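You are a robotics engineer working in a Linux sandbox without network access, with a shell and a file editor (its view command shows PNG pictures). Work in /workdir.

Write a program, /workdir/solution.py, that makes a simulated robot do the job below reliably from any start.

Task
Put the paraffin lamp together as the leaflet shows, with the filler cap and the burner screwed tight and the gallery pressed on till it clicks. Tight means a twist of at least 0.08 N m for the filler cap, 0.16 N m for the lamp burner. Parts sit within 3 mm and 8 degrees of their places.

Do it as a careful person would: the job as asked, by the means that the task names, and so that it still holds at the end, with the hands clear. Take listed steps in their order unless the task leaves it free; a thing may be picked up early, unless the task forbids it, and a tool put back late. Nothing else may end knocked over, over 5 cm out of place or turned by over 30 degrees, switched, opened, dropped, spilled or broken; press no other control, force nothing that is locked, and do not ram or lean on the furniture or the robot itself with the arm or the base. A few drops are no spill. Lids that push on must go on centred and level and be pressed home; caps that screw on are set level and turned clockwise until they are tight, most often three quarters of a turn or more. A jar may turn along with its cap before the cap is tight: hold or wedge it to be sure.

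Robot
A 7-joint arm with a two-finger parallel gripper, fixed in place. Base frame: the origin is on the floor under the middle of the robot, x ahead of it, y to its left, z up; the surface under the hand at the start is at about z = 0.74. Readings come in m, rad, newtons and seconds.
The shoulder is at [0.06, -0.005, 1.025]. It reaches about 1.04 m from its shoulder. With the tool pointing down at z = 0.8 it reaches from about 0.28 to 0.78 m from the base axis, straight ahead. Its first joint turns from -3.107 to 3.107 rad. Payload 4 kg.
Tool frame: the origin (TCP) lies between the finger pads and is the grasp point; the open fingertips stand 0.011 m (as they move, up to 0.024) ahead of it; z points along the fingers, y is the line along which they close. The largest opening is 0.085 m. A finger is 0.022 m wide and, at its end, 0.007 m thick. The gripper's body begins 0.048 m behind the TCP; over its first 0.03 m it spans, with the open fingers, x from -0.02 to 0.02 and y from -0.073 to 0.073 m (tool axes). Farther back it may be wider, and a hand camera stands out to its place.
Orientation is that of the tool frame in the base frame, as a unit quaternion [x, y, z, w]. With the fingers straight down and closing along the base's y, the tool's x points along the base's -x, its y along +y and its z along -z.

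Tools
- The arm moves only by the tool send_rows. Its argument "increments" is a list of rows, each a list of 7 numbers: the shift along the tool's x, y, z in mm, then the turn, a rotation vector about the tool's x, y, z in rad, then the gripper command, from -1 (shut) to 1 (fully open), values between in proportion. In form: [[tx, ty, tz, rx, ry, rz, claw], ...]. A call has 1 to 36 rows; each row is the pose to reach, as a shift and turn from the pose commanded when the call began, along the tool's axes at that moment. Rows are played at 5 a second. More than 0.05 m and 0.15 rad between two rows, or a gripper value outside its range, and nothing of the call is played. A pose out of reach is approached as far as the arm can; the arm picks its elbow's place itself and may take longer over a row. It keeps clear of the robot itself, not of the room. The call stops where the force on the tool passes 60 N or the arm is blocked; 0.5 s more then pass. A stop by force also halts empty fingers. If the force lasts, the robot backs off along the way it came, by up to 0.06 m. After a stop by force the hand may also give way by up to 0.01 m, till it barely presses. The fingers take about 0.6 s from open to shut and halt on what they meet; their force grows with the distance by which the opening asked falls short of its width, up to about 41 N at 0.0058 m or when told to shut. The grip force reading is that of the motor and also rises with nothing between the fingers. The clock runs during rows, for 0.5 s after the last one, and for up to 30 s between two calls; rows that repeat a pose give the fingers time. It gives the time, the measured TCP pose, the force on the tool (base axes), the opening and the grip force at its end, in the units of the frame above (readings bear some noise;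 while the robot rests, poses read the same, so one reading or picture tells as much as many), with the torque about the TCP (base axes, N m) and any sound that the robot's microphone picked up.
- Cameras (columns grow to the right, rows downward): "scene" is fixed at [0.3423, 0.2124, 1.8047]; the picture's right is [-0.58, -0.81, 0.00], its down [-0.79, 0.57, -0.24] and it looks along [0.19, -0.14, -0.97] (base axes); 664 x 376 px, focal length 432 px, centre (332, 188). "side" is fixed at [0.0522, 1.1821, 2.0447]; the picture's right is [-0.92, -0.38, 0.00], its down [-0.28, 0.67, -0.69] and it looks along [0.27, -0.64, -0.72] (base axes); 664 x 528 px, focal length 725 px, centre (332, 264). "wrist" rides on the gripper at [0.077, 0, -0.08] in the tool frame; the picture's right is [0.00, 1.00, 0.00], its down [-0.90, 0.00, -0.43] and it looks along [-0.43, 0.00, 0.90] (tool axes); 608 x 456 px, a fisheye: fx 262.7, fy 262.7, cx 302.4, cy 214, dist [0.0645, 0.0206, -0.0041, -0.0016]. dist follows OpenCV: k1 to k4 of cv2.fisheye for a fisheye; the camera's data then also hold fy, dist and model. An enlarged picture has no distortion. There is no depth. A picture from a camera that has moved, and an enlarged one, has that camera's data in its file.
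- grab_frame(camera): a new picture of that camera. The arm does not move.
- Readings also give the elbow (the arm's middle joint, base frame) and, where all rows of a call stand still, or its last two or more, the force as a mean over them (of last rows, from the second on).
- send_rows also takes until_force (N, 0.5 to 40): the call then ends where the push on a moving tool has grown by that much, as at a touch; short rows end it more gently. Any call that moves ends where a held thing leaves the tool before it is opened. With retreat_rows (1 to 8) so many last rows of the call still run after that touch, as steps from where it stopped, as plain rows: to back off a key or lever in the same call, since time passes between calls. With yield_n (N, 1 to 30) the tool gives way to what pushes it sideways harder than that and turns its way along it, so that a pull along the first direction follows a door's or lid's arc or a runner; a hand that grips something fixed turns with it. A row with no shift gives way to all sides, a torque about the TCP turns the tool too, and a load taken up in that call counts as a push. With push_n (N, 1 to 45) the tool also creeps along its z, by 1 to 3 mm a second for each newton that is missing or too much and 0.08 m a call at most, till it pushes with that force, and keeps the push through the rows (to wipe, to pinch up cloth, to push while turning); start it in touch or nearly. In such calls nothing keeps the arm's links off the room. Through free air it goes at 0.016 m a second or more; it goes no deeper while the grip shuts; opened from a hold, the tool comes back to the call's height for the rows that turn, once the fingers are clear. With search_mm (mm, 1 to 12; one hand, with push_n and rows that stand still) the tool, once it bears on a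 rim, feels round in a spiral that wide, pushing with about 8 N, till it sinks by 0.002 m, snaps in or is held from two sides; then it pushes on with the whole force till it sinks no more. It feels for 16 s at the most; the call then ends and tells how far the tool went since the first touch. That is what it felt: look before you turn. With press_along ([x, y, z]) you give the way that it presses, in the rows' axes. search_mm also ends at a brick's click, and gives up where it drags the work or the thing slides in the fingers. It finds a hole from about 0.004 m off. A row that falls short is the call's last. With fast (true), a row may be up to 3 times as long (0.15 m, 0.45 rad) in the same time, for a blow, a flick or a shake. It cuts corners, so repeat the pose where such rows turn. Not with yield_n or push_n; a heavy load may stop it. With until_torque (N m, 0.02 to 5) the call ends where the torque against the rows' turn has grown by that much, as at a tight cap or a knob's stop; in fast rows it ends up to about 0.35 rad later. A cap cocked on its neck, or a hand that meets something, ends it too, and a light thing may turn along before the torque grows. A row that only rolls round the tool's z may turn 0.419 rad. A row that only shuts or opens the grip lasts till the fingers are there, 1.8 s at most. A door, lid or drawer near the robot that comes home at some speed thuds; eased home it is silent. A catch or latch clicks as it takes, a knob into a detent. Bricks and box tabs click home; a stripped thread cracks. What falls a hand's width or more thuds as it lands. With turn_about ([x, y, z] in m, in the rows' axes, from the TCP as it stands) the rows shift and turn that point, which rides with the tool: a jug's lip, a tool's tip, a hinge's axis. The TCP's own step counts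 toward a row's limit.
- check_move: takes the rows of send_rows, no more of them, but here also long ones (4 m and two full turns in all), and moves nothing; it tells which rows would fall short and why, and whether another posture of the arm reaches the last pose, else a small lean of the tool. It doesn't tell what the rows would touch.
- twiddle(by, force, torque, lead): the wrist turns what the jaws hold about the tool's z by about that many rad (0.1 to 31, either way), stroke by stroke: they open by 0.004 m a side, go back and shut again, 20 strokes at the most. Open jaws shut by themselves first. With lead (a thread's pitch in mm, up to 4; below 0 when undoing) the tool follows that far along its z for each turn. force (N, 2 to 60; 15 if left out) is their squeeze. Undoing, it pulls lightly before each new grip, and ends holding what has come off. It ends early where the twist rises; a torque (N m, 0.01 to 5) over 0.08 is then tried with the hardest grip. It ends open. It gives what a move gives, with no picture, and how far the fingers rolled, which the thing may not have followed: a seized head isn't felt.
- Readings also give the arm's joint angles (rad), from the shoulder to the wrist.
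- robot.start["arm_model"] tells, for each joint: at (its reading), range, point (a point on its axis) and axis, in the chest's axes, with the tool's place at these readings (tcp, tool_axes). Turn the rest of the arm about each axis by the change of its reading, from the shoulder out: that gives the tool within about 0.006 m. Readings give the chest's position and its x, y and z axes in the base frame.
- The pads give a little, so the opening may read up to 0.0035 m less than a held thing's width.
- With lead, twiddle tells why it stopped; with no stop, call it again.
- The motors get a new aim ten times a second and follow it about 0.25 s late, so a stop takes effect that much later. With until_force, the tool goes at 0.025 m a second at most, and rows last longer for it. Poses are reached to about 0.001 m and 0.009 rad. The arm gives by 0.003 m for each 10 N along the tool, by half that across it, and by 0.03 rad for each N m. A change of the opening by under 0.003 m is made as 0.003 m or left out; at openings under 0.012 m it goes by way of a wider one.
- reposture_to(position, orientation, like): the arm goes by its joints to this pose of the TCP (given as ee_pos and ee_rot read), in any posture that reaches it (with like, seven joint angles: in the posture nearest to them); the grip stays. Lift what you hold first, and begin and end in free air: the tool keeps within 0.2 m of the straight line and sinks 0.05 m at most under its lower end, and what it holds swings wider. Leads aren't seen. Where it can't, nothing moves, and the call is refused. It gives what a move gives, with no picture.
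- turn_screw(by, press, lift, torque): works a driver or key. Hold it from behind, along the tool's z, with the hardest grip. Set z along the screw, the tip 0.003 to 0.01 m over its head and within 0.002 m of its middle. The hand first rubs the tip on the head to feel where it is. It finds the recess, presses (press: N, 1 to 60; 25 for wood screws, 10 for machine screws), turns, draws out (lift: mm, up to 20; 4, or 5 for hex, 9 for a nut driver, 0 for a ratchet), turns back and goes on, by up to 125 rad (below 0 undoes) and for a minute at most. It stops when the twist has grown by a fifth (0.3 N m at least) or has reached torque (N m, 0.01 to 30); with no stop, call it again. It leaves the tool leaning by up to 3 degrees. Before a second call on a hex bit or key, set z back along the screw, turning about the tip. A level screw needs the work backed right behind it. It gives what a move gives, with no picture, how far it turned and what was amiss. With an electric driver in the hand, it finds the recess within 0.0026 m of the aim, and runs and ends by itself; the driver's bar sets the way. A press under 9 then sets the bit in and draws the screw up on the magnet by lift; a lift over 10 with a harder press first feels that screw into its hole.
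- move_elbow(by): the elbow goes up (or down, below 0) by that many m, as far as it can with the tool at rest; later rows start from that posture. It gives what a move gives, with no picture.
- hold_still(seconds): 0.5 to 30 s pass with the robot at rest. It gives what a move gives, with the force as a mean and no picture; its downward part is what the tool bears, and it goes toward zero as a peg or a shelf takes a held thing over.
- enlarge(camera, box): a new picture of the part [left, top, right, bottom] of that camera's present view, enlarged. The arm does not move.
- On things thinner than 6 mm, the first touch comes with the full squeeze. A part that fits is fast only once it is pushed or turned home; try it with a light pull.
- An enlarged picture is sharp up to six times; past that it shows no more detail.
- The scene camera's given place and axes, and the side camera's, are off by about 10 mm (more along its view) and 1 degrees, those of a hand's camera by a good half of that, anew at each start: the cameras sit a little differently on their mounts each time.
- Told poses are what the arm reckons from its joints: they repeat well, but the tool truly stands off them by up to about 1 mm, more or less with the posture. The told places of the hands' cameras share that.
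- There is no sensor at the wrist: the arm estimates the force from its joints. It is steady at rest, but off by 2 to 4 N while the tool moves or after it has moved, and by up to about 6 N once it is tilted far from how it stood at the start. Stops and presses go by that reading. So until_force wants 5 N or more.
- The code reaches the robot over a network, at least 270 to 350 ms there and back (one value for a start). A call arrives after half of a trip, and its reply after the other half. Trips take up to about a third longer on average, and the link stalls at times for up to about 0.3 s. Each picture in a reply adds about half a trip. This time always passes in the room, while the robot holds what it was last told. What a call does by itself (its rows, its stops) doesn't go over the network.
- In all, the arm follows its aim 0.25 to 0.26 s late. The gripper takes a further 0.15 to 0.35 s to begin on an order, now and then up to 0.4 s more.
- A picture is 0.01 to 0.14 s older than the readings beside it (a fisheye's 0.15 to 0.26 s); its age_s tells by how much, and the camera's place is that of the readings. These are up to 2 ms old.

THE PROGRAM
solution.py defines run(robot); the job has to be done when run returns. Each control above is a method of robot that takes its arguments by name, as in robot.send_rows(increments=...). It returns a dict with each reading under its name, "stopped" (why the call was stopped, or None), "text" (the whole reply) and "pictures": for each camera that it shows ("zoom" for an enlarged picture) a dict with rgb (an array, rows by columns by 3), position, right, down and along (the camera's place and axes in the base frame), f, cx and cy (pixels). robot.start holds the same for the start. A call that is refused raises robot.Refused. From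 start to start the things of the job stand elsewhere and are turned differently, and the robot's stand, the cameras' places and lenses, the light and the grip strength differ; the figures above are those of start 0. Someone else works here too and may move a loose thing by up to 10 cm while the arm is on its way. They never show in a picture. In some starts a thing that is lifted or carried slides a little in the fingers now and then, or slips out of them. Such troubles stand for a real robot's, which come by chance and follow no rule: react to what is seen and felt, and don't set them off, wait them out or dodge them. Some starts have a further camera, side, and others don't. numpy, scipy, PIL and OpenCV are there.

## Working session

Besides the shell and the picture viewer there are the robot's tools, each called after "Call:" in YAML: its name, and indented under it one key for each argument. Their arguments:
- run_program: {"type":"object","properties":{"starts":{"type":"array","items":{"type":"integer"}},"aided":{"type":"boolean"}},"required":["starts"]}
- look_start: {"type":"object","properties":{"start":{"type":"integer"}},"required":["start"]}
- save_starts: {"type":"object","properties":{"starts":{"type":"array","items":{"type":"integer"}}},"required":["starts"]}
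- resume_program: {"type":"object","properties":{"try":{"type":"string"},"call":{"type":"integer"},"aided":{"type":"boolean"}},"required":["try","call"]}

Start 0 reads:
clock: 0.0
ee_pos: [0.4534, -0.2282, 1.0655]
ee_rot: [0.0, 1.0, -0.001, 0.0]
ft_force: [0.0, 0.0, 0.0]
moment: [0.0, 0.0, 0.0]
grip_width: 0.0851
finger_force: 0.1
joint angles: [-0.051, 0.393, 0.73, 1.388, -0.26, 1.457, -2.372]
elbow: [0.224, -0.0149, 1.412]
chest position: [0.0001, 0.0, 1.0248]
chest axes: [[1.0, 0.0, 0.0], [0.0, 1.0, 0.0], [0.0, 0.0, 1.0]]
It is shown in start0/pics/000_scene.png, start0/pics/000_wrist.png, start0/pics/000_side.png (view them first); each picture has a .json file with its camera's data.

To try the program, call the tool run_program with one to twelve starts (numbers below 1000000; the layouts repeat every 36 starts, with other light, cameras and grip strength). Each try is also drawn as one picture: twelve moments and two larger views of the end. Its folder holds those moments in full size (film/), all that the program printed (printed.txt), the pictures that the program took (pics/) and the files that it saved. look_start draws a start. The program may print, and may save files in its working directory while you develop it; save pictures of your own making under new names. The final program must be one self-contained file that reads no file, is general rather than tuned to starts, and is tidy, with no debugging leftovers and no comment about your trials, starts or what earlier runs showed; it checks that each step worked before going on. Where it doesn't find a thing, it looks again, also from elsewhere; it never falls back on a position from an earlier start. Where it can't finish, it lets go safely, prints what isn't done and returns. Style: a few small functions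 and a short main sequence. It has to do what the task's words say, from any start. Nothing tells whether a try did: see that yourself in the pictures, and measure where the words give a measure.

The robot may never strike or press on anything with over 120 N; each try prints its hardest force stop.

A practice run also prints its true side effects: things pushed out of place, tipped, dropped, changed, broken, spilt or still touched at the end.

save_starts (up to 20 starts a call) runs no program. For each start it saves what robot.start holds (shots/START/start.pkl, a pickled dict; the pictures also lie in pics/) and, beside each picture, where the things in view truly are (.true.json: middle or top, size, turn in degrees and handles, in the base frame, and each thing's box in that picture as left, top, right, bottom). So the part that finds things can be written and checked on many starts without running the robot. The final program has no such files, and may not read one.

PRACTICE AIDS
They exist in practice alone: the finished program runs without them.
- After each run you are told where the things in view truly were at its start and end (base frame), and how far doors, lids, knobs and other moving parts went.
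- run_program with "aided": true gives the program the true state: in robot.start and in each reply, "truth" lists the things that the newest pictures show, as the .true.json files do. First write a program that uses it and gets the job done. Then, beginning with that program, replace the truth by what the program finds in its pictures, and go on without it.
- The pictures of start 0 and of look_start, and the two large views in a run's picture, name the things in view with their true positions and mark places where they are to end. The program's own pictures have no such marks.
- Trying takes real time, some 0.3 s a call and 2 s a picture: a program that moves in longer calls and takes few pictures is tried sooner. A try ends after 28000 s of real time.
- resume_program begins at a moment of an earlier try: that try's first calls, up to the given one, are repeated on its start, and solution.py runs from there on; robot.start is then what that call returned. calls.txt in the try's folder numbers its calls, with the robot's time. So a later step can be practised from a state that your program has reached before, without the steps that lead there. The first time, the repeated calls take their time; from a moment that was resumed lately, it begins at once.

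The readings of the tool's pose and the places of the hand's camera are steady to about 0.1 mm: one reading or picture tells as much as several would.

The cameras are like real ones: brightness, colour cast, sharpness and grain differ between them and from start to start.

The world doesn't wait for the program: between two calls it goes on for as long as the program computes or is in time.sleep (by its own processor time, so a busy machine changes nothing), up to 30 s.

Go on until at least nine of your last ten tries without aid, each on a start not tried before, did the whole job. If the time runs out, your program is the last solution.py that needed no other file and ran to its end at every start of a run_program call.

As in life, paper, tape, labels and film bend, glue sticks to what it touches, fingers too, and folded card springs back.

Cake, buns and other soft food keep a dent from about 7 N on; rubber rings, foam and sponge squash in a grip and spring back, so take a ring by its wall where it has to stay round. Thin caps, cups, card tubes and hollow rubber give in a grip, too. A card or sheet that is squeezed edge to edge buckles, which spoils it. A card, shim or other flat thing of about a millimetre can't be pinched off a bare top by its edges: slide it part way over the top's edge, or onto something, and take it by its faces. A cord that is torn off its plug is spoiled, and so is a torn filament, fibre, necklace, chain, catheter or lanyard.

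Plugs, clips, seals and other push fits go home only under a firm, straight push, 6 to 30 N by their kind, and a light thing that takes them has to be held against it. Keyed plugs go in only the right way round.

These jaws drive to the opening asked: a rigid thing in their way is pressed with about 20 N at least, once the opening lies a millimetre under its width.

```bash
cd /workdir && ls -laR . | head -60 && cat start0/pics/*.json && nproc && free -g && python3 -c "import cv2, scipy, numpy; print(cv2.__version__, scipy.__version__, numpy.__version__)"
```

```text
.:
total 16
drwxr-xr-x  4 agent agent 4096 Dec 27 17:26 .
drwxr-xr-x 22 root  root  4096 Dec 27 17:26 ..
drwxr-xr-x  2 agent agent 4096 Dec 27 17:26 pics
drwxr-xr-x  3 agent agent 4096 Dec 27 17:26 start0

./pics:
total 8
drwxr-xr-x 2 agent agent 4096 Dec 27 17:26 .
drwxr-xr-x 4 agent agent 4096 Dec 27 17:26 ..

./start0:
total 12
drwxr-xr-x 3 agent agent 4096 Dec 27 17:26 .
drwxr-xr-x 4 agent agent 4096 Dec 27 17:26 ..
drwxr-xr-x 2 agent agent 4096 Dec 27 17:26 pics

./start0/pics:
total 1384
drwxr-xr-x 2 agent agent   4096 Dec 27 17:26 .
drwxr-xr-x 3 agent agent   4096 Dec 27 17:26 ..
-rw-r--r-- 1 agent agent    199 Jan  1  1970 000_scene.json
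-rw-r--r-- 1 agent agent 379271 Jan  1  1970 000_scene.png
-rw-r--r-- 1 agent agent    199 Jan  1  1970 000_side.json
-rw-r--r-- 1 agent agent 614339 Jan  1  1970 000_side.png
-rw-r--r-- 1 agent agent    273 Jan  1  1970 000_wrist.json
-rw-r--r-- 1 agent agent 399929 Jan  1  1970 000_wrist.png
{"position": [0.3423, 0.2124, 1.8047], "right": [-0.5838, -0.8119, 0.0], "down": [-0.7882, 0.5667, -0.2401], "along": [0.1949, -0.1401, -0.9708], "f": 431.6, "cx": 332.0, "cy": 188.0, "age_s": 0.113}{"position": [0.0522, 1.1821, 2.0447], "right": [-0.9231, -0.3846, 0.0], "down": [-0.2782, 0.6678, -0.6903], "along": [0.2655, -0.6373, -0.7235], "f": 725.3, "cx": 332.0, "cy": 264.0, "age_s": 0.101}{"position": [0.375, -0.2268, 1.1457], "right": [-0.0014, 1.0, -0.0029], "down": [0.9023, 0.0026, 0.4311], "along": [0.4311, -0.002, -0.9023], "f": 262.7, "cx": 302.4, "cy": 214.0, "fy": 262.7, "dist": [0.0645, 0.0206, -0.0041, -0.0016], "model": "fisheye", "age_s": 0.164}2
               total        used        free      shared  buff/cache   available
Mem:               3           0           3           0           0           3
Swap:              0           0           0
4.12.0 1.16.1 2.3.5
```

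View /workdir/start0/pics/000_scene.png

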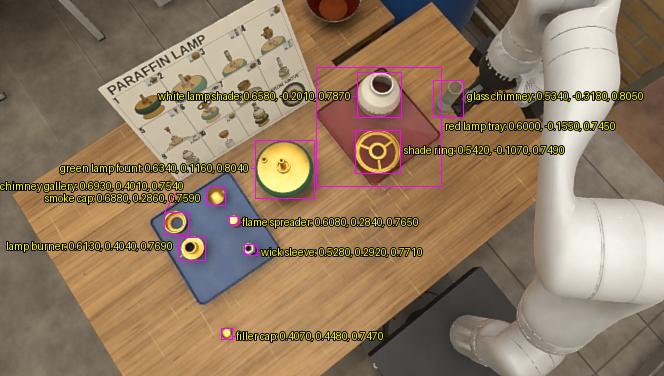

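View /workdir/start0/pics/000_wrist.png

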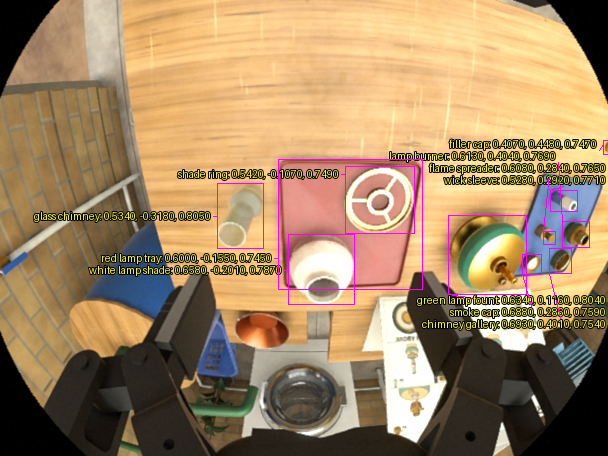

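View /workdir/start0/pics/000_side.png

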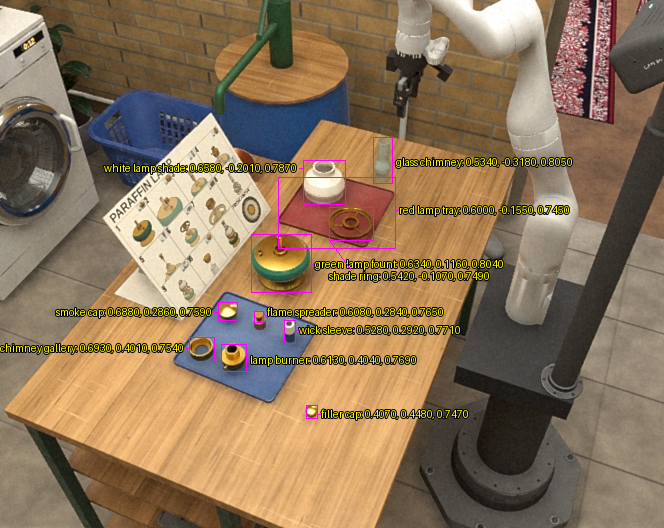

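Call:
save_starts:
  starts: [0,1,2,3,4,5,6,7,8,9,10,11,12,13,14,15,16,17,18,19]

```text
shots/0: start.pkl, pics/000_scene.true.json, pics/000_wrist.true.json, pics/000_side.true.json
shots/1: start.pkl, pics/000_scene.true.json, pics/000_wrist.true.json, pics/000_side.true.json
shots/2: start.pkl, pics/000_scene.true.json, pics/000_wrist.true.json, pics/000_side.true.json
shots/3: start.pkl, pics/000_scene.true.json, pics/000_wrist.true.json, pics/000_side.true.json
shots/4: start.pkl, pics/000_scene.true.json, pics/000_wrist.true.json, pics/000_side.true.json
shots/5: start.pkl, pics/000_scene.true.json, pics/000_wrist.true.json, pics/000_side.true.json
shots/6: start.pkl, pics/000_scene.true.json, pics/000_wrist.true.json, pics/000_side.true.json
shots/7: start.pkl, pics/000_scene.true.json, pics/000_wrist.true.json, pics/000_side.true.json
shots/8: start.pkl, pics/000_scene.true.json, pics/000_wrist.true.json, pics/000_side.true.json
shots/9: start.pkl, pics/000_scene.true.json, pics/000_wrist.true.json, pics/000_side.true.json
shots/10: start.pkl, pics/000_scene.true.json, pics/000_wrist.true.json, pics/000_side.true.json
shots/11: start.pkl, pics/000_scene.true.json, pics/000_wrist.true.json, pics/000_side.true.json
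shots/12: start.pkl, pics/000_scene.true.json, pics/000_wrist.true.json, pics/000_side.true.json
shots/13: start.pkl, pics/000_scene.true.json, pics/000_wrist.true.json, pics/000_side.true.json
shots/14: start.pkl, pics/000_scene.true.json, pics/000_wrist.true.json, pics/000_side.true.json
shots/15: start.pkl, pics/000_scene.true.json, pics/000_wrist.true.json, pics/000_side.true.json
shots/16: start.pkl, pics/000_scene.true.json, pics/000_wrist.true.json, pics/000_side.true.json
shots/17: start.pkl, pics/000_scene.true.json, pics/000_wrist.true.json, pics/000_side.true.json
shots/18: start.pkl, pics/000_scene.true.json, pics/000_wrist.true.json, pics/000_side.true.json
shots/19: start.pkl, pics/000_scene.true.json, pics/000_wrist.true.json, pics/000_side.true.json
```

Call:
save_starts:
  starts: [20,21,22,23,24,25,26,27,28,29,30,31,32,33,34,35,36,37,38,39]

```text
shots/20: start.pkl, pics/000_scene.true.json, pics/000_wrist.true.json, pics/000_side.true.json
shots/21: start.pkl, pics/000_scene.true.json, pics/000_wrist.true.json, pics/000_side.true.json
shots/22: start.pkl, pics/000_scene.true.json, pics/000_wrist.true.json, pics/000_side.true.json
shots/23: start.pkl, pics/000_scene.true.json, pics/000_wrist.true.json, pics/000_side.true.json
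shots/24: start.pkl, pics/000_scene.true.json, pics/000_wrist.true.json, pics/000_side.true.json
shots/25: start.pkl, pics/000_scene.true.json, pics/000_wrist.true.json, pics/000_side.true.json
shots/26: start.pkl, pics/000_scene.true.json, pics/000_wrist.true.json, pics/000_side.true.json
shots/27: start.pkl, pics/000_scene.true.json, pics/000_wrist.true.json, pics/000_side.true.json
shots/28: start.pkl, pics/000_scene.true.json, pics/000_wrist.true.json, pics/000_side.true.json
shots/29: start.pkl, pics/000_scene.true.json, pics/000_wrist.true.json, pics/000_side.true.json
shots/30: start.pkl, pics/000_scene.true.json, pics/000_wrist.true.json, pics/000_side.true.json
shots/31: start.pkl, pics/000_scene.true.json, pics/000_wrist.true.json, pics/000_side.true.json
shots/32: start.pkl, pics/000_scene.true.json, pics/000_wrist.true.json, pics/000_side.true.json
shots/33: start.pkl, pics/000_scene.true.json, pics/000_wrist.true.json, pics/000_side.true.json
shots/34: start.pkl, pics/000_scene.true.json, pics/000_wrist.true.json, pics/000_side.true.json
shots/35: start.pkl, pics/000_scene.true.json, pics/000_wrist.true.json, pics/000_side.true.json
shots/36: start.pkl, pics/000_scene.true.json, pics/000_wrist.true.json, pics/000_side.true.json
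shots/37: start.pkl, pics/000_scene.true.json, pics/000_wrist.true.json, pics/000_side.true.json
shots/38: start.pkl, pics/000_scene.true.json, pics/000_wrist.true.json, pics/000_side.true.json
shots/39: start.pkl, pics/000_scene.true.json, pics/000_wrist.true.json, pics/000_side.true.json
```

```bash
cd /workdir && ls shots/0 shots/0/pics && cat shots/0/pics/000_scene.true.json && python3 -c "
import pickle
s=pickle.load(open('shots/0/start.pkl','rb'))
for k,v in s.items():
    if k=='pictures':
        for c,p in v.items(): print(c,{a:(b.shape if a=='rgb' else b) for a,b in p.items()})
    else: print(k,repr(v))
"
```

```text
shots/0:
pics
start.pkl

shots/0/pics:
000_scene.json
000_scene.png
000_scene.true.json
000_side.json
000_side.png
000_side.true.json
000_wrist.json
000_wrist.png
000_wrist.true.json
{"time_s": 0.0, "things": [{"name": "green lamp fount", "centre": [0.634, 0.116, 0.804], "size": [0.144, 0.144, 0.129], "yaw": 79.0, "tilt": 0, "foot_top_z": [0.74, 0.869], "box": [255, 140, 314, 198]}, {"name": "wick sleeve", "centre": [0.528, 0.292, 0.771], "size": [0.023, 0.023, 0.055], "yaw": -92.0, "tilt": 0, "foot_top_z": [0.744, 0.799], "box": [244, 244, 257, 255]}, {"name": "flame spreader", "centre": [0.608, 0.284, 0.765], "size": [0.02, 0.02, 0.037], "yaw": -92.0, "tilt": 0, "foot_top_z": [0.747, 0.784], "box": [229, 216, 238, 224]}, {"name": "shade ring", "centre": [0.542, -0.107, 0.749], "size": [0.114, 0.114, 0.011], "yaw": -90.0, "tilt": 0, "foot_top_z": [0.744, 0.755], "box": [355, 130, 400, 173]}, {"name": "glass chimney", "centre": [0.534, -0.318, 0.805], "size": [0.051, 0.051, 0.13], "yaw": 160.0, "tilt": 0, "foot_top_z": [0.74, 0.87], "box": [433, 80, 463, 117]}, {"name": "white lamp shade", "centre": [0.658, -0.201, 0.787], "size": [0.114, 0.111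, 0.086], "yaw": -90.0, "tilt": 0, "foot_top_z": [0.744, 0.83], "box": [357, 72, 401, 117]}, {"name": "smoke cap", "centre": [0.688, 0.286, 0.759], "size": [0.044, 0.044, 0.03], "yaw": -92.0, "tilt": 0, "foot_top_z": [0.744, 0.774], "box": [207, 187, 225, 205]}, {"name": "filler cap", "centre": [0.407, 0.448, 0.747], "size": [0.024, 0.024, 0.015], "yaw": -57.0, "tilt": 0, "foot_top_z": [0.74, 0.755], "box": [221, 328, 232, 339]}, {"name": "lamp burner", "centre": [0.613, 0.404, 0.769], "size": [0.062, 0.052, 0.05], "yaw": -92.0, "tilt": 0, "foot_top_z": [0.744, 0.794], "box": [179, 237, 205, 260]}, {"name": "chimney gallery", "centre": [0.693, 0.401, 0.754], "size": [0.052, 0.052, 0.02], "yaw": -2.0, "tilt": 0, "foot_top_z": [0.744, 0.764], "box": [164, 212, 188, 234]}, {"name": "red lamp tray", "centre": [0.6, -0.155, 0.745], "size": [0.23, 0.25, 0.011], "yaw": -90.0, "tilt": 0, "foot_top_z": [0.74, 0.751], "box": [316, 67, 441, 186]}]}stopped None
text 'clock: 0.0\nee_pos: [0.4534, -0.2282, 1.0655]\nee_rot: [0.0, 1.0, -0.001, 0.0]\nft_force: [0.0, 0.0, 0.0]\nmoment: [0.0, 0.0, 0.0]\ngrip_width: 0.0851\nfinger_force: 0.1\njoint angles: [-0.051, 0.393, 0.73, 1.388, -0.26, 1.457, -2.372]\nelbow: [0.224, -0.0149, 1.412]\nchest position: [0.0001, 0.0, 1.0248]\nchest axes: [[1.0, 0.0, 0.0], [0.0, 1.0, 0.0], [0.0, 0.0, 1.0]]'
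clock 0.0
ee_pos [0.4534, -0.2282, 1.0655]
ee_rot [0.0, 1.0, -0.001, 0.0]
ft_force [0.0, 0.0, 0.0]
moment [0.0, 0.0, 0.0]
grip_width 0.0851
finger_force 0.1
joint angles [-0.051, 0.393, 0.73, 1.388, -0.26, 1.457, -2.372]
elbow [0.224, -0.0149, 1.412]
chest position [0.0001, 0.0, 1.0248]
chest axes [[1.0, 0.0, 0.0], [0.0, 1.0, 0.0], [0.0, 0.0, 1.0]]
scene {'position': array([0.3423, 0.2124, 1.8047]), 'right': array([-0.5838, -0.8119,  0.    ]), 'down': array([-0.7882,  0.5667, -0.2401]), 'along': array([ 0.1949, -0.1401, -0.9708]), 'f': 431.6, 'cx': 332.0, 'cy': 188.0, 'age_s': 0.113, 'rgb': (376, 664, 3)}
wrist {'position': array([ 0.375 , -0.2268,  1.1457]), 'right': array([-0.0014,  1.    , -0.0029]), 'down': array([0.9023, 0.0026, 0.4311]), 'along': array([ 0.4311, -0.002 , -0.9023]), 'f': 262.7, 'cx': 302.4, 'cy': 214.0, 'fy': 262.7, 'dist': array([ 0.0645,  0.0206, -0.0041, -0.0016]), 'model': 'fisheye', 'age_s': 0.164, 'rgb': (456, 608, 3)}
side {'position': array([0.0522, 1.1821, 2.0447]), 'right': array([-0.9231, -0.3846,  0.    ]), 'down': array([-0.2782,  0.6678, -0.6903]), 'along': array([ 0.2655, -0.6373, -0.7235]), 'f': 725.3, 'cx': 332.0, 'cy': 264.0, 'age_s': 0.101, 'rgb': (528, 664, 3)}
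arm_model {'at': [-0.05009, 0.3927, 0.7292, 1.38754, -0.25936, 1.457, -2.37173], 'range': [[-3.05433, 3.05433], [-2.19911, 2.19911], [-3.05433, 3.05433], [0.03491, 2.53073], [-3.05433, 3.05433], [-2.04204, 2.04204], [-3.05433, 3.05433]], 'point': [[0.06, 0.0, -0.1284], [0.0597, -0.0054, 0.0], [0.1398, -0.0158, 0.1944], [0.2244, -0.0152, 0.3871], [0.3772, -0.1549, 0.3621], [0.4529, -0.228, 0.3502], [0.4532, -0.228, 0.1827]], 'axis': [[0.0, 0.0, 1.0], [0.05, 0.9987, 0.0], [-0.3822, 0.0192, -0.9239], [0.6521, 0.714, -0.255], [-0.7134, 0.6917, 0.1123], [0.6961, 0.718, -0.0002], [-0.0007, 0.001, 1.0]], 'slides': [False, False, False, False, False, False, False], 'tcp': [0.4533, -0.2282, 0.0407], 'tool_axes': [[-1.0, 0.0001, -0.0007], [0.0001, 1.0, -0.001], [0.0007, -0.001, -1.0]]}
```

```bash
cd /workdir && python3 -c "
import json,pickle,os
for s in range(40):
    d={}
    for c in ['scene','side','wrist']:
        f=f'shots/{s}/pics/000_{c}.true.json'
        if os.path.exists(f):
            for t in json.load(open(f))['things']: d[t['name']]=t
    st=pickle.load(open(f'shots/{s}/start.pkl','rb'))
    print('==',s,st['ee_pos'],st['ee_rot'],st['chest position'],list(st['pictures']), st['pictures']['scene']['position'], st['pictures']['scene']['f'],st['pictures']['scene']['rgb'].shape)
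    if s<8:
      for n,t in d.items(): print('   ',n,t['centre'],t['size'],t['yaw'],t['tilt'],t['foot_top_z'], {k:v for k,v in t.items() if k not in ('name','centre','size','yaw','tilt','foot_top_z','box')})
"
```

```text
== 0 [0.4534, -0.2282, 1.0655] [0.0, 1.0, -0.001, 0.0] [0.0001, 0.0, 1.0248] ['scene', 'wrist', 'side'] [0.3423 0.2124 1.8047] 431.6 (376, 664, 3)
    green lamp fount [0.634, 0.116, 0.804] [0.144, 0.144, 0.129] 79.0 0 [0.74, 0.869] {}
    wick sleeve [0.528, 0.292, 0.771] [0.023, 0.023, 0.055] -92.0 0 [0.744, 0.799] {}
    flame spreader [0.608, 0.284, 0.765] [0.02, 0.02, 0.037] -92.0 0 [0.747, 0.784] {}
    shade ring [0.542, -0.107, 0.749] [0.114, 0.114, 0.011] -90.0 0 [0.744, 0.755] {}
    glass chimney [0.534, -0.318, 0.805] [0.051, 0.051, 0.13] 160.0 0 [0.74, 0.87] {}
    white lamp shade [0.658, -0.201, 0.787] [0.114, 0.111, 0.086] -90.0 0 [0.744, 0.83] {}
    smoke cap [0.688, 0.286, 0.759] [0.044, 0.044, 0.03] -92.0 0 [0.744, 0.774] {}
    filler cap [0.407, 0.448, 0.747] [0.024, 0.024, 0.015] -57.0 0 [0.74, 0.755] {}
    lamp burner [0.613, 0.404, 0.769] [0.062, 0.052, 0.05] -92.0 0 [0.744, 0.794] {}
    chimney gallery [0.693, 0.401, 0.754] [0.052, 0.052, 0.02] -2.0 0 [0.744, 0.764] {}
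    red lamp tray [0.6, -0.155, 0.745] [0.23, 0.25, 0.011] -90.0 0 [0.74, 0.751] {}
== 1 [0.3896, 0.1599, 1.0308] [0.0, 1.0, 0.0, 0.0] [0.0, -0.0001, 1.0248] ['scene', 'wrist', 'side'] [ 0.3468 -0.1335  1.7902] 514.6 (376, 664, 3)
    green lamp fount [0.619, -0.121, 0.804] [0.144, 0.144, 0.129] -99.0 0 [0.74, 0.869] {}
    wick sleeve [0.52, 0.08, 0.771] [0.023, 0.023, 0.055] -90.0 0 [0.744, 0.799] {}
    flame spreader [0.6, 0.075, 0.765] [0.02, 0.02, 0.037] -90.0 0 [0.747, 0.784] {}
    shade ring [0.553, -0.305, 0.749] [0.114, 0.114, 0.011] -93.0 0 [0.744, 0.755] {}
    glass chimney [0.526, -0.439, 0.809] [0.051, 0.051, 0.13] -46.0 0 [0.744, 0.874] {}
    white lamp shade [0.664, -0.405, 0.787] [0.114, 0.111, 0.086] -93.0 0 [0.744, 0.83] {}
    smoke cap [0.68, 0.08, 0.759] [0.044, 0.044, 0.03] -90.0 0 [0.744, 0.774] {}
    filler cap [0.537, 0.23, 0.751] [0.024, 0.024, 0.015] -122.0 0 [0.744, 0.759] {}
    lamp burner [0.6, 0.195, 0.769] [0.062, 0.052, 0.05] -90.0 0 [0.744, 0.794] {}
    chimney gallery [0.68, 0.195, 0.754] [0.052, 0.052, 0.02] 0.0 0 [0.744, 0.764] {}
    blue lamp tray [0.6, 0.135, 0.752] [0.23, 0.25, 0.025] -90.0 0 [0.74, 0.765] {}
== 2 [0.3139, -0.3885, 1.0392] [0.0, 1.0, 0.0, 0.0] [0.0002, -0.0, 1.0248] ['scene', 'wrist', 'side'] [0.2559 0.0109 1.7691] 465.3 (376, 664, 3)
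    green lamp fount [0.56, -0.11, 0.804] [0.144, 0.144, 0.129] -90.0 0 [0.74, 0.869] {}
    wick sleeve [0.52, 0.08, 0.771] [0.023, 0.023, 0.055] -90.0 0 [0.744, 0.799] {}
    flame spreader [0.6, 0.075, 0.765] [0.02, 0.02, 0.037] -90.0 0 [0.747, 0.784] {}
    shade ring [0.552, -0.318, 0.749] [0.114, 0.114, 0.011] -97.0 0 [0.744, 0.755] {}
    glass chimney [0.493, -0.447, 0.809] [0.051, 0.051, 0.13] -137.0 0 [0.744, 0.874] {}
    white lamp shade [0.656, -0.425, 0.787] [0.114, 0.111, 0.086] -97.0 0 [0.744, 0.83] {}
    smoke cap [0.68, 0.08, 0.759] [0.044, 0.044, 0.03] -90.0 0 [0.744, 0.774] {}
    filler cap [0.433, 0.271, 0.747] [0.024, 0.024, 0.015] 113.0 0 [0.74, 0.755] {}
    lamp burner [0.6, 0.195, 0.769] [0.062, 0.052, 0.05] -90.0 0 [0.744, 0.794] {}
    chimney gallery [0.68, 0.195, 0.754] [0.052, 0.052, 0.02] 0.0 0 [0.744, 0.764] {}
    red lamp tray [0.604, -0.373, 0.745] [0.23, 0.25, 0.011] -97.0 0 [0.74, 0.751] {}
== 3 [0.3409, 0.3024, 1.1029] [0.001, 1.0, 0.0, 0.0] [0.0001, -0.0001, 1.0248] ['scene', 'wrist', 'side'] [ 0.7108 -0.1959  2.1903] 485.8 (376, 664, 3)
    green lamp fount [0.63, 0.129, 0.804] [0.144, 0.144, 0.129] -89.0 0 [0.74, 0.869] {}
    wick sleeve [0.73, -0.08, 0.771] [0.023, 0.023, 0.055] 90.0 0 [0.744, 0.799] {}
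    flame spreader [0.65, -0.075, 0.765] [0.02, 0.02, 0.037] 90.0 0 [0.747, 0.784] {}
    shade ring [0.708, 0.307, 0.749] [0.114, 0.114, 0.011] 90.0 0 [0.744, 0.755] {}
    glass chimney [0.704, 0.437, 0.809] [0.051, 0.051, 0.13] -45.0 0 [0.744, 0.874] {}
    white lamp shade [0.592, 0.401, 0.787] [0.114, 0.111, 0.086] 90.0 0 [0.744, 0.83] {}
    smoke cap [0.57, -0.08, 0.759] [0.044, 0.044, 0.03] 90.0 0 [0.744, 0.774] {}
    filler cap [0.767, -0.297, 0.747] [0.024, 0.024, 0.015] -20.0 0 [0.74, 0.755] {}
    lamp burner [0.65, -0.196, 0.769] [0.062, 0.052, 0.05] 90.0 0 [0.744, 0.794] {}
    chimney gallery [0.57, -0.195, 0.754] [0.052, 0.052, 0.02] 180.0 0 [0.744, 0.764] {}
    lamp leaflet [0.392, 0.099, 0.873] [0.42, 0.193, 0.265] 95.0 0 [0.74, 1.005] {}
== 4 [0.4776, 0.2606, 1.0466] [0.001, 1.0, 0.001, 0.0] [-0.0, 0.0, 1.0246] ['scene', 'wrist', 'side'] [ 0.1716 -0.177   2.1384] 516.5 (376, 664, 3)
    green lamp fount [0.684, -0.067, 0.804] [0.144, 0.144, 0.129] -108.0 0 [0.74, 0.869] {}
    wick sleeve [0.57, 0.13, 0.771] [0.023, 0.023, 0.055] -90.0 0 [0.744, 0.799] {}
    flame spreader [0.65, 0.125, 0.765] [0.02, 0.02, 0.037] -90.0 0 [0.747, 0.784] {}
    shade ring [0.603, -0.274, 0.749] [0.114, 0.114, 0.011] -102.0 0 [0.744, 0.755] {}
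    glass chimney [0.542, -0.45, 0.805] [0.051, 0.051, 0.13] -2.0 0 [0.74, 0.87] {}
    white lamp shade [0.697, -0.391, 0.787] [0.114, 0.111, 0.086] -102.0 0 [0.744, 0.83] {}
    smoke cap [0.73, 0.13, 0.759] [0.044, 0.044, 0.03] -90.0 0 [0.744, 0.774] {}
    filler cap [0.472, 0.291, 0.747] [0.024, 0.024, 0.015] 115.0 0 [0.74, 0.755] {}
    lamp burner [0.65, 0.245, 0.769] [0.062, 0.052, 0.05] -90.0 0 [0.744, 0.794] {}
    chimney gallery [0.73, 0.245, 0.754] [0.052, 0.052, 0.02] 0.0 0 [0.744, 0.764] {}
    blue lamp tray [0.65, 0.185, 0.752] [0.23, 0.25, 0.025] -90.0 0 [0.74, 0.765] {}
== 5 [0.5228, 0.1489, 1.0942] [0.0, 1.0, 0.0, 0.0] [0.0002, -0.0002, 1.0247] ['scene', 'wrist', 'side'] [ 0.6938 -0.1258  1.8013] 510.1 (376, 664, 3)
    green lamp fount [0.685, -0.06, 0.804] [0.144, 0.144, 0.129] 154.0 0 [0.74, 0.869] {}
    wick sleeve [0.581, 0.132, 0.771] [0.023, 0.023, 0.055] -90.0 0 [0.744, 0.799] {}
    flame spreader [0.661, 0.128, 0.765] [0.02, 0.02, 0.037] -90.0 0 [0.747, 0.784] {}
    shade ring [0.6, -0.28, 0.749] [0.114, 0.114, 0.011] -88.0 0 [0.744, 0.755] {}
    glass chimney [0.597, -0.387, 0.809] [0.051, 0.051, 0.13] 105.0 0 [0.744, 0.874] {}
    white lamp shade [0.719, -0.37, 0.787] [0.114, 0.111, 0.086] -88.0 0 [0.744, 0.83] {}
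    smoke cap [0.741, 0.133, 0.759] [0.044, 0.044, 0.03] -90.0 0 [0.744, 0.774] {}
    filler cap [0.475, 0.299, 0.747] [0.024, 0.024, 0.015] 31.0 0 [0.74, 0.755] {}
    lamp burner [0.661, 0.248, 0.769] [0.062, 0.052, 0.05] -90.0 0 [0.744, 0.794] {}
    chimney gallery [0.741, 0.248, 0.754] [0.052, 0.052, 0.02] 0.0 0 [0.744, 0.764] {}
    blue lamp tray [0.661, 0.188, 0.752] [0.23, 0.25, 0.025] -90.0 0 [0.74, 0.765] {}
== 6 [0.414, -0.3375, 1.0815] [0.001, 1.0, -0.001, 0.0] [-0.0, 0.0001, 1.0249] ['scene', 'wrist', 'side'] [ 0.945  -0.1419  1.8681] 447.4 (376, 664, 3)
    green lamp fount [0.69, 0.11, 0.804] [0.144, 0.144, 0.129] 90.0 0 [0.74, 0.869] {}
    wick sleeve [0.725, -0.109, 0.771] [0.023, 0.023, 0.055] 89.0 0 [0.744, 0.799] {}
    flame spreader [0.645, -0.103, 0.765] [0.02, 0.02, 0.037] 89.0 0 [0.747, 0.784] {}
    shade ring [0.708, 0.3, 0.749] [0.114, 0.114, 0.011] 99.0 0 [0.744, 0.755] {}
    glass chimney [0.804, 0.455, 0.805] [0.051, 0.051, 0.13] 77.0 0 [0.74, 0.87] {}
    white lamp shade [0.579, 0.375, 0.787] [0.114, 0.111, 0.086] 99.0 0 [0.744, 0.83] {}
    smoke cap [0.565, -0.107, 0.759] [0.044, 0.044, 0.03] 89.0 0 [0.744, 0.774] {}
    filler cap [0.851, -0.264, 0.747] [0.024, 0.024, 0.015] -160.0 0 [0.74, 0.755] {}
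    lamp burner [0.643, -0.223, 0.769] [0.062, 0.052, 0.05] 89.0 0 [0.744, 0.794] {}
    chimney gallery [0.563, -0.222, 0.754] [0.052, 0.052, 0.02] 179.0 0 [0.744, 0.764] {}
    blue lamp tray [0.644, -0.163, 0.752] [0.23, 0.25, 0.025] 89.0 0 [0.74, 0.765] {}
== 7 [0.377, -0.2629, 1.1274] [0.0, 1.0, 0.0, 0.0] [0.0, 0.0001, 1.0249] ['scene', 'wrist', 'side'] [0.9512 0.06   1.8681] 503.2 (376, 664, 3)
    green lamp fount [0.608, 0.051, 0.804] [0.144, 0.144, 0.129] -109.0 0 [0.74, 0.869] {}
    wick sleeve [0.711, -0.135, 0.771] [0.023, 0.023, 0.055] 92.0 0 [0.744, 0.799] {}
    flame spreader [0.631, -0.132, 0.765] [0.02, 0.02, 0.037] 92.0 0 [0.747, 0.784] {}
    shade ring [0.703, 0.26, 0.749] [0.114, 0.114, 0.011] 75.0 0 [0.744, 0.755] {}
    glass chimney [0.796, 0.47, 0.805] [0.051, 0.051, 0.13] 58.0 0 [0.74, 0.87] {}
    white lamp shade [0.614, 0.38, 0.787] [0.114, 0.111, 0.086] 75.0 0 [0.744, 0.83] {}
    smoke cap [0.552, -0.139, 0.759] [0.044, 0.044, 0.03] 92.0 0 [0.744, 0.774] {}
    filler cap [0.846, -0.308, 0.747] [0.024, 0.024, 0.015] -87.0 0 [0.74, 0.755] {}
    lamp burner [0.635, -0.252, 0.769] [0.062, 0.052, 0.05] 92.0 0 [0.744, 0.794] {}
    chimney gallery [0.555, -0.254, 0.754] [0.052, 0.052, 0.02] -178.0 0 [0.744, 0.764] {}
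    lamp leaflet [0.372, 0.048, 0.873] [0.42, 0.193, 0.265] 92.0 0 [0.74, 1.005] {}
== 8 [0.4877, 0.1718, 1.0349] [0.001, 1.0, 0.001, 0.0] [0.0001, 0.0, 1.0249] ['scene', 'wrist', 'side'] [1.0095 0.0226 1.7972] 516.5 (376, 664, 3)
== 9 [0.458, 0.0445, 1.052] [0.0, 1.0, -0.001, 0.0] [-0.0002, 0.0002, 1.0246] ['scene', 'wrist', 'side'] [ 0.737  -0.2821  1.8148] 516.5 (376, 664, 3)
== 10 [0.3861, -0.2782, 1.0282] [0.0, 1.0, -0.001, 0.0] [0.0001, 0.0001, 1.025] ['scene', 'wrist', 'side'] [0.8715 0.0203 1.8458] 490.6 (376, 664, 3)
== 11 [0.3589, 0.2576, 1.1067] [0.0, 1.0, 0.0, 0.0] [0.0001, -0.0001, 1.0248] ['scene', 'wrist', 'side'] [ 0.1615 -0.2467  1.8265] 400.0 (376, 664, 3)
== 12 [0.3277, -0.3533, 1.0181] [0.001, 1.0, 0.0, 0.0] [-0.0002, 0.0002, 1.0248] ['scene', 'wrist', 'side'] [ 1.0217 -0.1729  1.8297] 477.8 (376, 664, 3)
== 13 [0.3728, -0.3268, 1.0295] [0.0, 1.0, 0.0, 0.0] [-0.0, 0.0001, 1.0249] ['scene', 'wrist', 'side'] [0.2189 0.2753 2.1146] 516.5 (376, 664, 3)
== 14 [0.4587, 0.0363, 1.1091] [0.002, 1.0, 0.0, 0.001] [-0.0001, -0.0, 1.0246] ['scene', 'wrist', 'side'] [0.9034 0.2074 1.8197] 467.7 (376, 664, 3)
== 15 [0.3999, 0.2945, 1.1037] [0.001, 1.0, -0.001, -0.001] [0.0001, -0.0, 1.0247] ['scene', 'wrist', 'side'] [ 1.1514 -0.0683  2.1651] 516.5 (376, 664, 3)
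== 16 [0.3393, 0.3349, 1.0804] [0.0, 1.0, 0.0, 0.0] [-0.0001, -0.0, 1.0249] ['scene', 'wrist', 'side'] [0.377  0.2632 1.7931] 355.5 (376, 664, 3)
== 17 [0.4539, -0.2999, 1.0309] [0.0, 1.0, 0.0, 0.001] [0.0, -0.0, 1.0247] ['scene', 'wrist', 'side'] [ 0.3646 -0.3194  1.8696] 357.3 (376, 664, 3)
== 18 [0.5382, -0.0779, 1.0342] [0.0, 1.0, 0.0, 0.001] [-0.0, -0.0001, 1.0249] ['scene', 'wrist', 'side'] [0.3382 0.0851 1.7966] 452.5 (376, 664, 3)
== 19 [0.35, -0.2984, 1.0392] [0.0, 1.0, 0.0, 0.0] [0.0001, 0.0, 1.0249] ['scene', 'wrist', 'side'] [ 0.2568 -0.4337  1.7838] 325.4 (376, 664, 3)
== 20 [0.4254, -0.338, 1.0722] [0.0, 1.0, -0.001, 0.0] [0.0001, -0.0, 1.0246] ['scene', 'wrist', 'side'] [ 0.37   -0.0477  1.841 ] 497.0 (376, 664, 3)
== 21 [0.332, 0.3183, 1.0891] [0.0, 1.0, 0.0, 0.0] [-0.0001, 0.0, 1.0247] ['scene', 'wrist', 'side'] [ 0.1438 -0.0052  2.1269] 516.5 (376, 664, 3)
== 22 [0.4236, 0.1789, 1.07] [0.002, 1.0, 0.0, 0.001] [-0.0, -0.0002, 1.0248] ['scene', 'wrist', 'side'] [0.9053 0.0411 1.7851] 447.5 (376, 664, 3)
== 23 [0.4281, 0.1679, 1.0763] [0.0, 1.0, 0.0, 0.0] [-0.0001, -0.0, 1.0251] ['scene', 'wrist', 'side'] [ 0.5901 -0.1794  1.8312] 332.4 (376, 664, 3)
== 24 [0.4517, -0.0854, 1.1243] [0.0, 1.0, 0.0, 0.0] [0.0, 0.0, 1.0247] ['scene', 'wrist', 'side'] [ 1.215  -0.0623  2.0924] 516.5 (376, 664, 3)
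== 25 [0.3593, 0.2915, 1.0431] [0.001, 1.0, 0.001, 0.001] [0.0001, 0.0001, 1.0247] ['scene', 'wrist', 'side'] [ 0.6094 -0.0549  2.182 ] 481.9 (376, 664, 3)
== 26 [0.3591, 0.2865, 1.0373] [0.0, 1.0, -0.002, 0.0] [0.0, -0.0, 1.0248] ['scene', 'wrist', 'side'] [ 0.2247 -0.0305  1.8025] 510.9 (376, 664, 3)
== 27 [0.4596, -0.0085, 1.0762] [0.0, 1.0, 0.0, 0.0] [-0.0002, -0.0, 1.0248] ['scene', 'wrist', 'side'] [0.3111 0.1163 1.7641] 452.7 (376, 664, 3)
== 28 [0.3958, -0.1359, 1.1182] [0.0, 1.0, 0.0, 0.0] [-0.0, 0.0, 1.0248] ['scene', 'wrist', 'side'] [0.1503 0.0318 2.1185] 516.5 (376, 664, 3)
== 29 [0.3807, 0.258, 1.1259] [-0.002, 1.0, -0.001, -0.001] [-0.0, -0.0001, 1.0248] ['scene', 'wrist', 'side'] [0.2859 0.0122 1.8249] 418.2 (376, 664, 3)
== 30 [0.3382, -0.2973, 1.0232] [0.001, 1.0, 0.0, 0.0] [0.0002, -0.0003, 1.0249] ['scene', 'wrist', 'side'] [0.9681 0.1176 1.8664] 358.3 (376, 664, 3)
== 31 [0.4166, -0.2773, 1.0247] [0.0, 1.0, 0.0, 0.001] [0.0002, -0.0, 1.0247] ['scene', 'wrist', 'side'] [ 0.2278 -0.5536  2.1309] 464.5 (376, 664, 3)
== 32 [0.4346, -0.3269, 1.083] [-0.001, 1.0, -0.001, 0.0] [0.0, 0.0001, 1.0249] ['scene', 'wrist', 'side'] [0.2928 0.1162 1.7933] 516.5 (376, 664, 3)
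== 33 [0.3662, -0.2607, 1.0977] [0.0, 1.0, -0.001, 0.0] [0.0001, -0.0001, 1.0248] ['scene', 'wrist', 'side'] [ 0.9789 -0.0143  1.8654] 465.1 (376, 664, 3)
== 34 [0.4422, -0.129, 1.1143] [0.001, 1.0, -0.001, 0.001] [0.0, -0.0001, 1.0249] ['scene', 'wrist', 'side'] [0.845  0.1154 1.816 ] 417.3 (376, 664, 3)
== 35 [0.4691, 0.273, 1.072] [-0.001, 1.0, -0.002, -0.001] [0.0001, 0.0001, 1.0248] ['scene', 'wrist', 'side'] [ 1.0742 -0.0708  1.7668] 454.6 (376, 664, 3)
== 36 [0.3439, 0.3766, 1.0276] [0.0, 1.0, 0.0, 0.0] [0.0, -0.0002, 1.0247] ['scene', 'wrist', 'side'] [0.348  0.3532 1.7682] 337.1 (376, 664, 3)
== 37 [0.5281, 0.0606, 1.0334] [0.0, 1.0, 0.0, 0.0] [-0.0, -0.0, 1.025] ['scene', 'wrist', 'side'] [ 0.6396 -0.1734  1.7989] 513.0 (376, 664, 3)
== 38 [0.3207, 0.2685, 1.1179] [0.0, 1.0, 0.0, 0.0] [0.0001, -0.0, 1.0248] ['scene', 'wrist', 'side'] [ 0.5557 -0.1843  1.824 ] 440.3 (376, 664, 3)
== 39 [0.379, 0.26, 1.124] [0.001, 1.0, -0.001, -0.001] [-0.0001, 0.0001, 1.0247] ['scene', 'wrist', 'side'] [1.0804 0.2245 2.1322] 516.5 (376, 664, 3)
```

```bash
cd /workdir && mkdir -p v && python3 -c "
import pickle,cv2,numpy as np
for g in range(4):
    ims=[pickle.load(open(f'shots/{s}/start.pkl','rb'))['pictures']['scene']['rgb'] for s in range(g*9,g*9+9)]
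    ims=[cv2.resize(i,(664,376)) for i in ims]
    M=np.vstack([np.hstack(ims[r*3:r*3+3]) for r in range(3)])
    cv2.imwrite(f'v/scene{g}.png',M[...,::-1])
"
```

```text
(no output)
```

View /workdir/v/scene0.png

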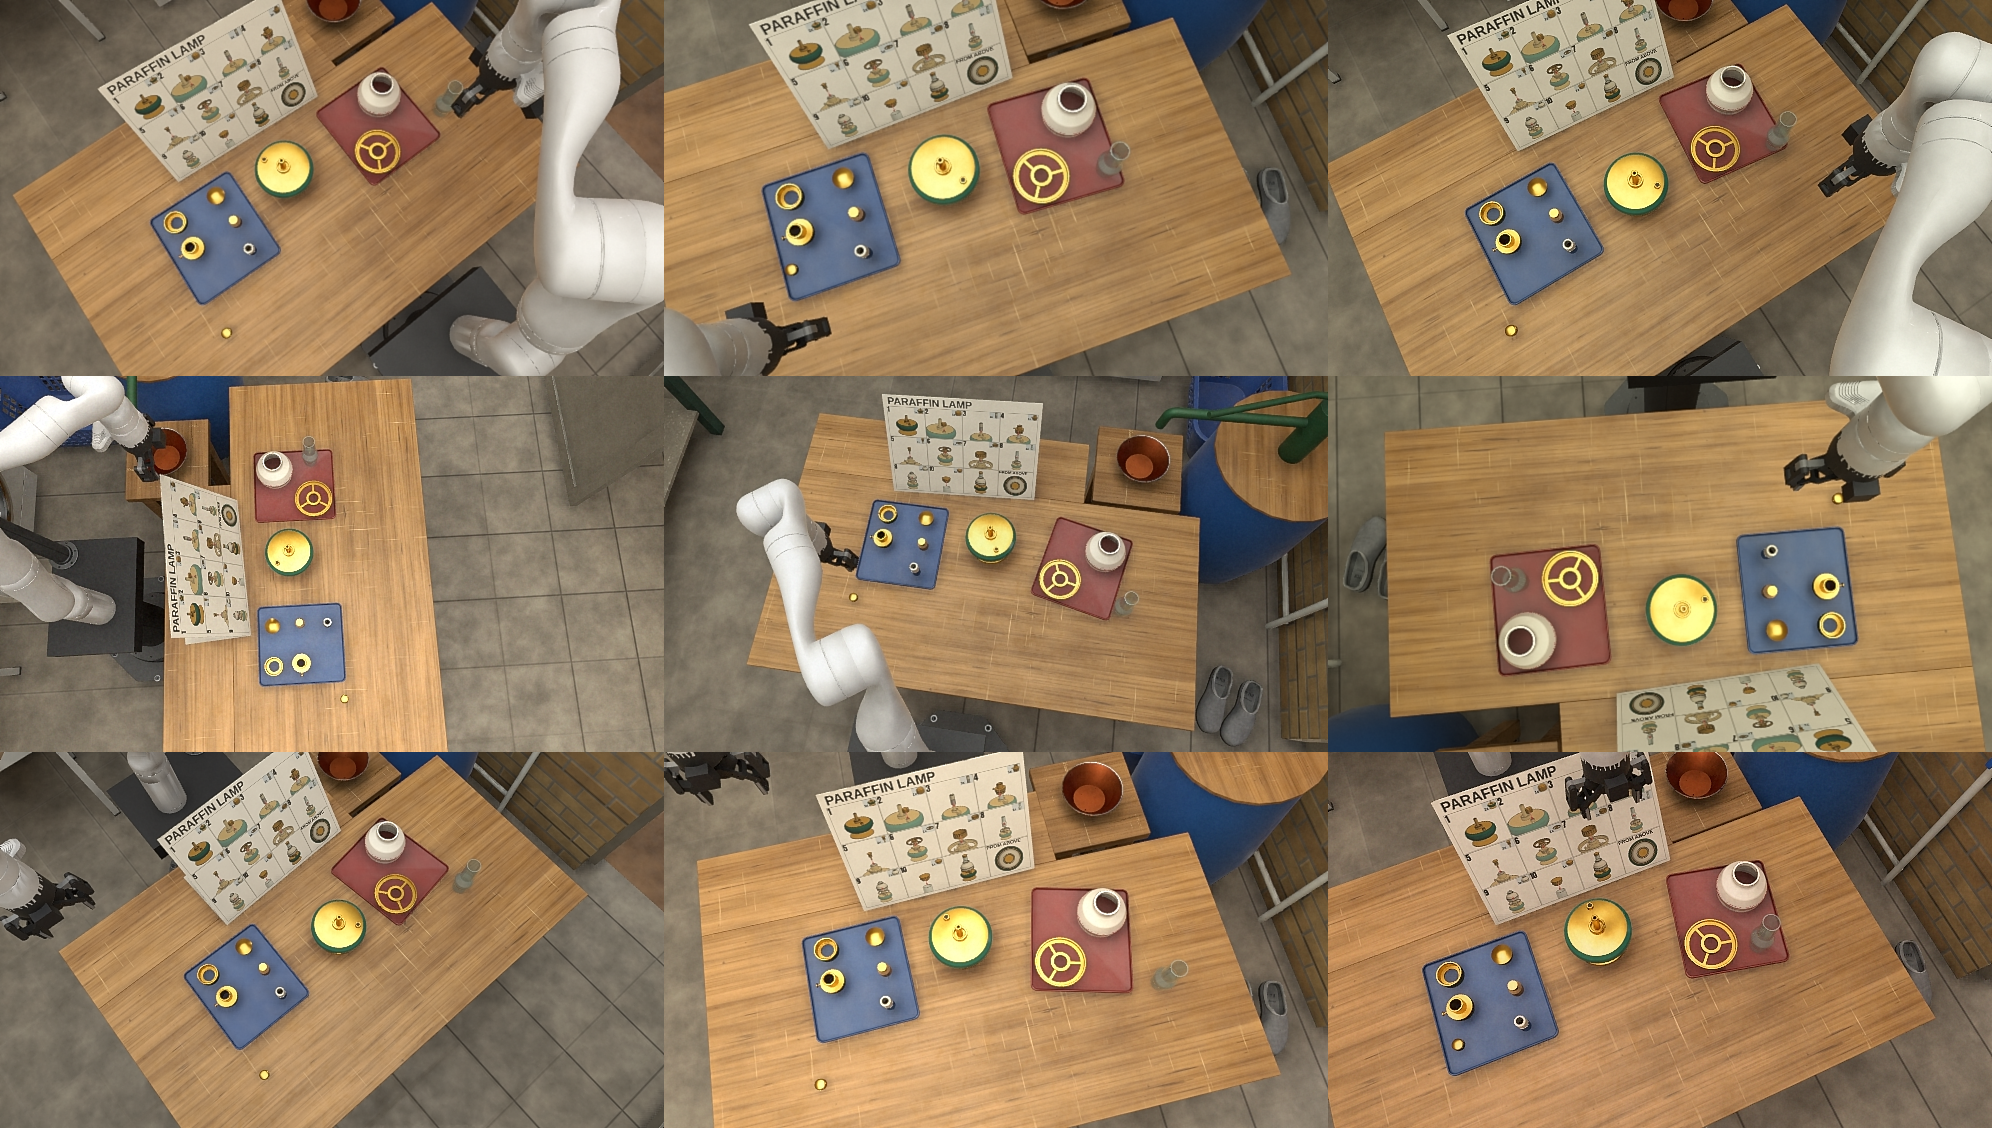

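```bash
cd /workdir && cat > truth.py <<'E'
import json,os,pickle
def truth(s):
    d={}
    for c in ['scene','side','wrist']:
        f=f'/workdir/shots/{s}/pics/000_{c}.true.json'
        if os.path.exists(f):
            for t in json.load(open(f))['things']: d[t['name']]=t
    return d
def start(s): return pickle.load(open(f'/workdir/shots/{s}/start.pkl','rb'))
E
python3 -c "
from truth import *
import numpy as np
names=['green lamp fount','filler cap','wick sleeve','flame spreader','smoke cap','lamp burner','chimney gallery','shade ring','white lamp shade','glass chimney']
print(names)
alln=set()
for s in range(40):
    d=truth(s); alln|=set(d)
    print(s,' '.join(('%5.2f,%5.2f|'%tuple(d[n]['centre'][:2]) if n in d else '    none   |') for n in names), 'maxr %.2f'%max(np.hypot(*d[n]['centre'][:2]) for n in names if n in d), d.get('lamp leaflet',{}).get('centre',''), max(d[n]['tilt'] for n in d), d['green lamp fount']['foot_top_z'][0])
print(alln)
for n in names: print(n,{tuple(truth(s)[n]['size']) for s in range(40) if n in truth(s)})
"
```

```text
['green lamp fount', 'filler cap', 'wick sleeve', 'flame spreader', 'smoke cap', 'lamp burner', 'chimney gallery', 'shade ring', 'white lamp shade', 'glass chimney']
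0  0.63, 0.12|  0.41, 0.45|  0.53, 0.29|  0.61, 0.28|  0.69, 0.29|  0.61, 0.40|  0.69, 0.40|  0.54,-0.11|  0.66,-0.20|  0.53,-0.32| maxr 0.80  0 0.74
1  0.62,-0.12|  0.54, 0.23|  0.52, 0.08|  0.60, 0.07|  0.68, 0.08|  0.60, 0.20|  0.68, 0.20|  0.55,-0.30|  0.66,-0.41|  0.53,-0.44| maxr 0.78  0 0.74
2  0.56,-0.11|  0.43, 0.27|  0.52, 0.08|  0.60, 0.07|  0.68, 0.08|  0.60, 0.20|  0.68, 0.20|  0.55,-0.32|  0.66,-0.42|  0.49,-0.45| maxr 0.78  0 0.74
3  0.63, 0.13|  0.77,-0.30|  0.73,-0.08|  0.65,-0.07|  0.57,-0.08|  0.65,-0.20|  0.57,-0.20|  0.71, 0.31|  0.59, 0.40|  0.70, 0.44| maxr 0.83 [0.392, 0.099, 0.873] 0 0.74
4  0.68,-0.07|  0.47, 0.29|  0.57, 0.13|  0.65, 0.12|  0.73, 0.13|  0.65, 0.24|  0.73, 0.24|  0.60,-0.27|  0.70,-0.39|  0.54,-0.45| maxr 0.80  0 0.74
5  0.69,-0.06|  0.47, 0.30|  0.58, 0.13|  0.66, 0.13|  0.74, 0.13|  0.66, 0.25|  0.74, 0.25|  0.60,-0.28|  0.72,-0.37|  0.60,-0.39| maxr 0.81  0 0.74
6  0.69, 0.11|  0.85,-0.26|  0.72,-0.11|  0.65,-0.10|  0.56,-0.11|  0.64,-0.22|  0.56,-0.22|  0.71, 0.30|  0.58, 0.38|  0.80, 0.46| maxr 0.92  0 0.74
7  0.61, 0.05|  0.85,-0.31|  0.71,-0.14|  0.63,-0.13|  0.55,-0.14|  0.64,-0.25|  0.56,-0.25|  0.70, 0.26|  0.61, 0.38|  0.80, 0.47| maxr 0.92 [0.372, 0.048, 0.873] 0 0.74
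8  0.61, 0.07|  0.71,-0.27|  0.72,-0.14|  0.65,-0.13|  0.56,-0.13|  0.64,-0.25|  0.56,-0.25|  0.72, 0.29|  0.62, 0.41|  0.76, 0.39| maxr 0.85 [0.393, 0.085, 0.873] 0 0.74
9  0.61,-0.06|  0.55, 0.34|  0.57, 0.13|  0.65, 0.12|  0.73, 0.13|  0.65, 0.24|  0.73, 0.24|  0.59,-0.25|  0.69,-0.36|  0.54,-0.47| maxr 0.78  0 0.74
10  0.60, 0.09|  0.76,-0.29|  0.73,-0.08|  0.65,-0.07|  0.57,-0.08|  0.65,-0.20|  0.57,-0.20|  0.70, 0.34|  0.60, 0.45|  0.73, 0.45| maxr 0.86 [0.375, 0.094, 0.873] 0 0.74
11  0.56,-0.11|  0.42, 0.28|  0.52, 0.08|  0.60, 0.07|  0.68, 0.08|  0.60, 0.20|  0.68, 0.20|  0.54,-0.31|  0.66,-0.40|  0.42,-0.51| maxr 0.77  0 0.74
12  0.69,-0.04|  0.76,-0.44|  0.73,-0.23|  0.65,-0.23|  0.57,-0.23|  0.65,-0.35|  0.57,-0.34|  0.70, 0.14|  0.59, 0.25|  0.76, 0.37| maxr 0.87 [0.394, -0.043, 0.873] 0 0.74
13  0.68,-0.06|  0.45, 0.32|  0.57, 0.13|  0.65, 0.12|  0.73, 0.13|  0.65, 0.24|  0.73, 0.24|  0.58,-0.25|  0.70,-0.34|  0.50,-0.47| maxr 0.78  0 0.74
14  0.60, 0.11|  0.75,-0.17|  0.73,-0.08|  0.65,-0.07|  0.57,-0.08|  0.65,-0.20|  0.57,-0.20|  0.71, 0.33|  0.60, 0.43|  0.74, 0.51| maxr 0.90 [0.373, 0.113, 0.873] 0 0.74Traceback (most recent call last):
  File "<string>", line 9, in <module>
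    print(s,' '.join(('%5.2f,%5.2f|'%tuple(d[n]['centre'][:2]) if n in d else '    none   |') for n in names), 'maxr %.2f'%max(np.hypot(*d[n]['centre'][:2]) for n in names if n in d), d.get('lamp leaflet',{}).get('centre',''), max(d[n]['tilt'] for n in d), d['green lamp fount']['foot_top_z'][0])
                                                                                                                                                                                                                                   ~~~^^^^^^^^^^^^^^^^^^^^^^^^^
  File "<string>", line 9, in <genexpr>
    print(s,' '.join(('%5.2f,%5.2f|'%tuple(d[n]['centre'][:2]) if n in d else '    none   |') for n in names), 'maxr %.2f'%max(np.hypot(*d[n]['centre'][:2]) for n in names if n in d), d.get('lamp leaflet',{}).get('centre',''), max(d[n]['tilt'] for n in d), d['green lamp fount']['foot_top_z'][0])
                                                                                                                                                                                                                                       ~~~~^^^^^^^^
KeyError: 'tilt'
```

```bash
cd /workdir && cat > solution.py <<'E'
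import numpy as np, cv2
def run(robot):
    def z(name,cam,box):
        r=robot.enlarge(camera=cam,box=box)
        p=r['pictures']['zoom']
        print(name,{k:(v.shape if k=='rgb' else v) for k,v in p.items()}, r['text'])
        cv2.imwrite(name+'.png',p['rgb'][...,::-1])
    z('leaf_all','scene',[130,20,380,170])
    z('leaf_a','scene',[150,40,260,110])
    z('leaf_b','scene',[240,20,360,100])
    z('leaf_c','scene',[165,90,275,160])
    z('leaf_d','scene',[255,70,375,145])
    z('blue','scene',[130,160,270,295])
    z('fount','scene',[255,150,345,225])
E
```

```text
(no output)
```

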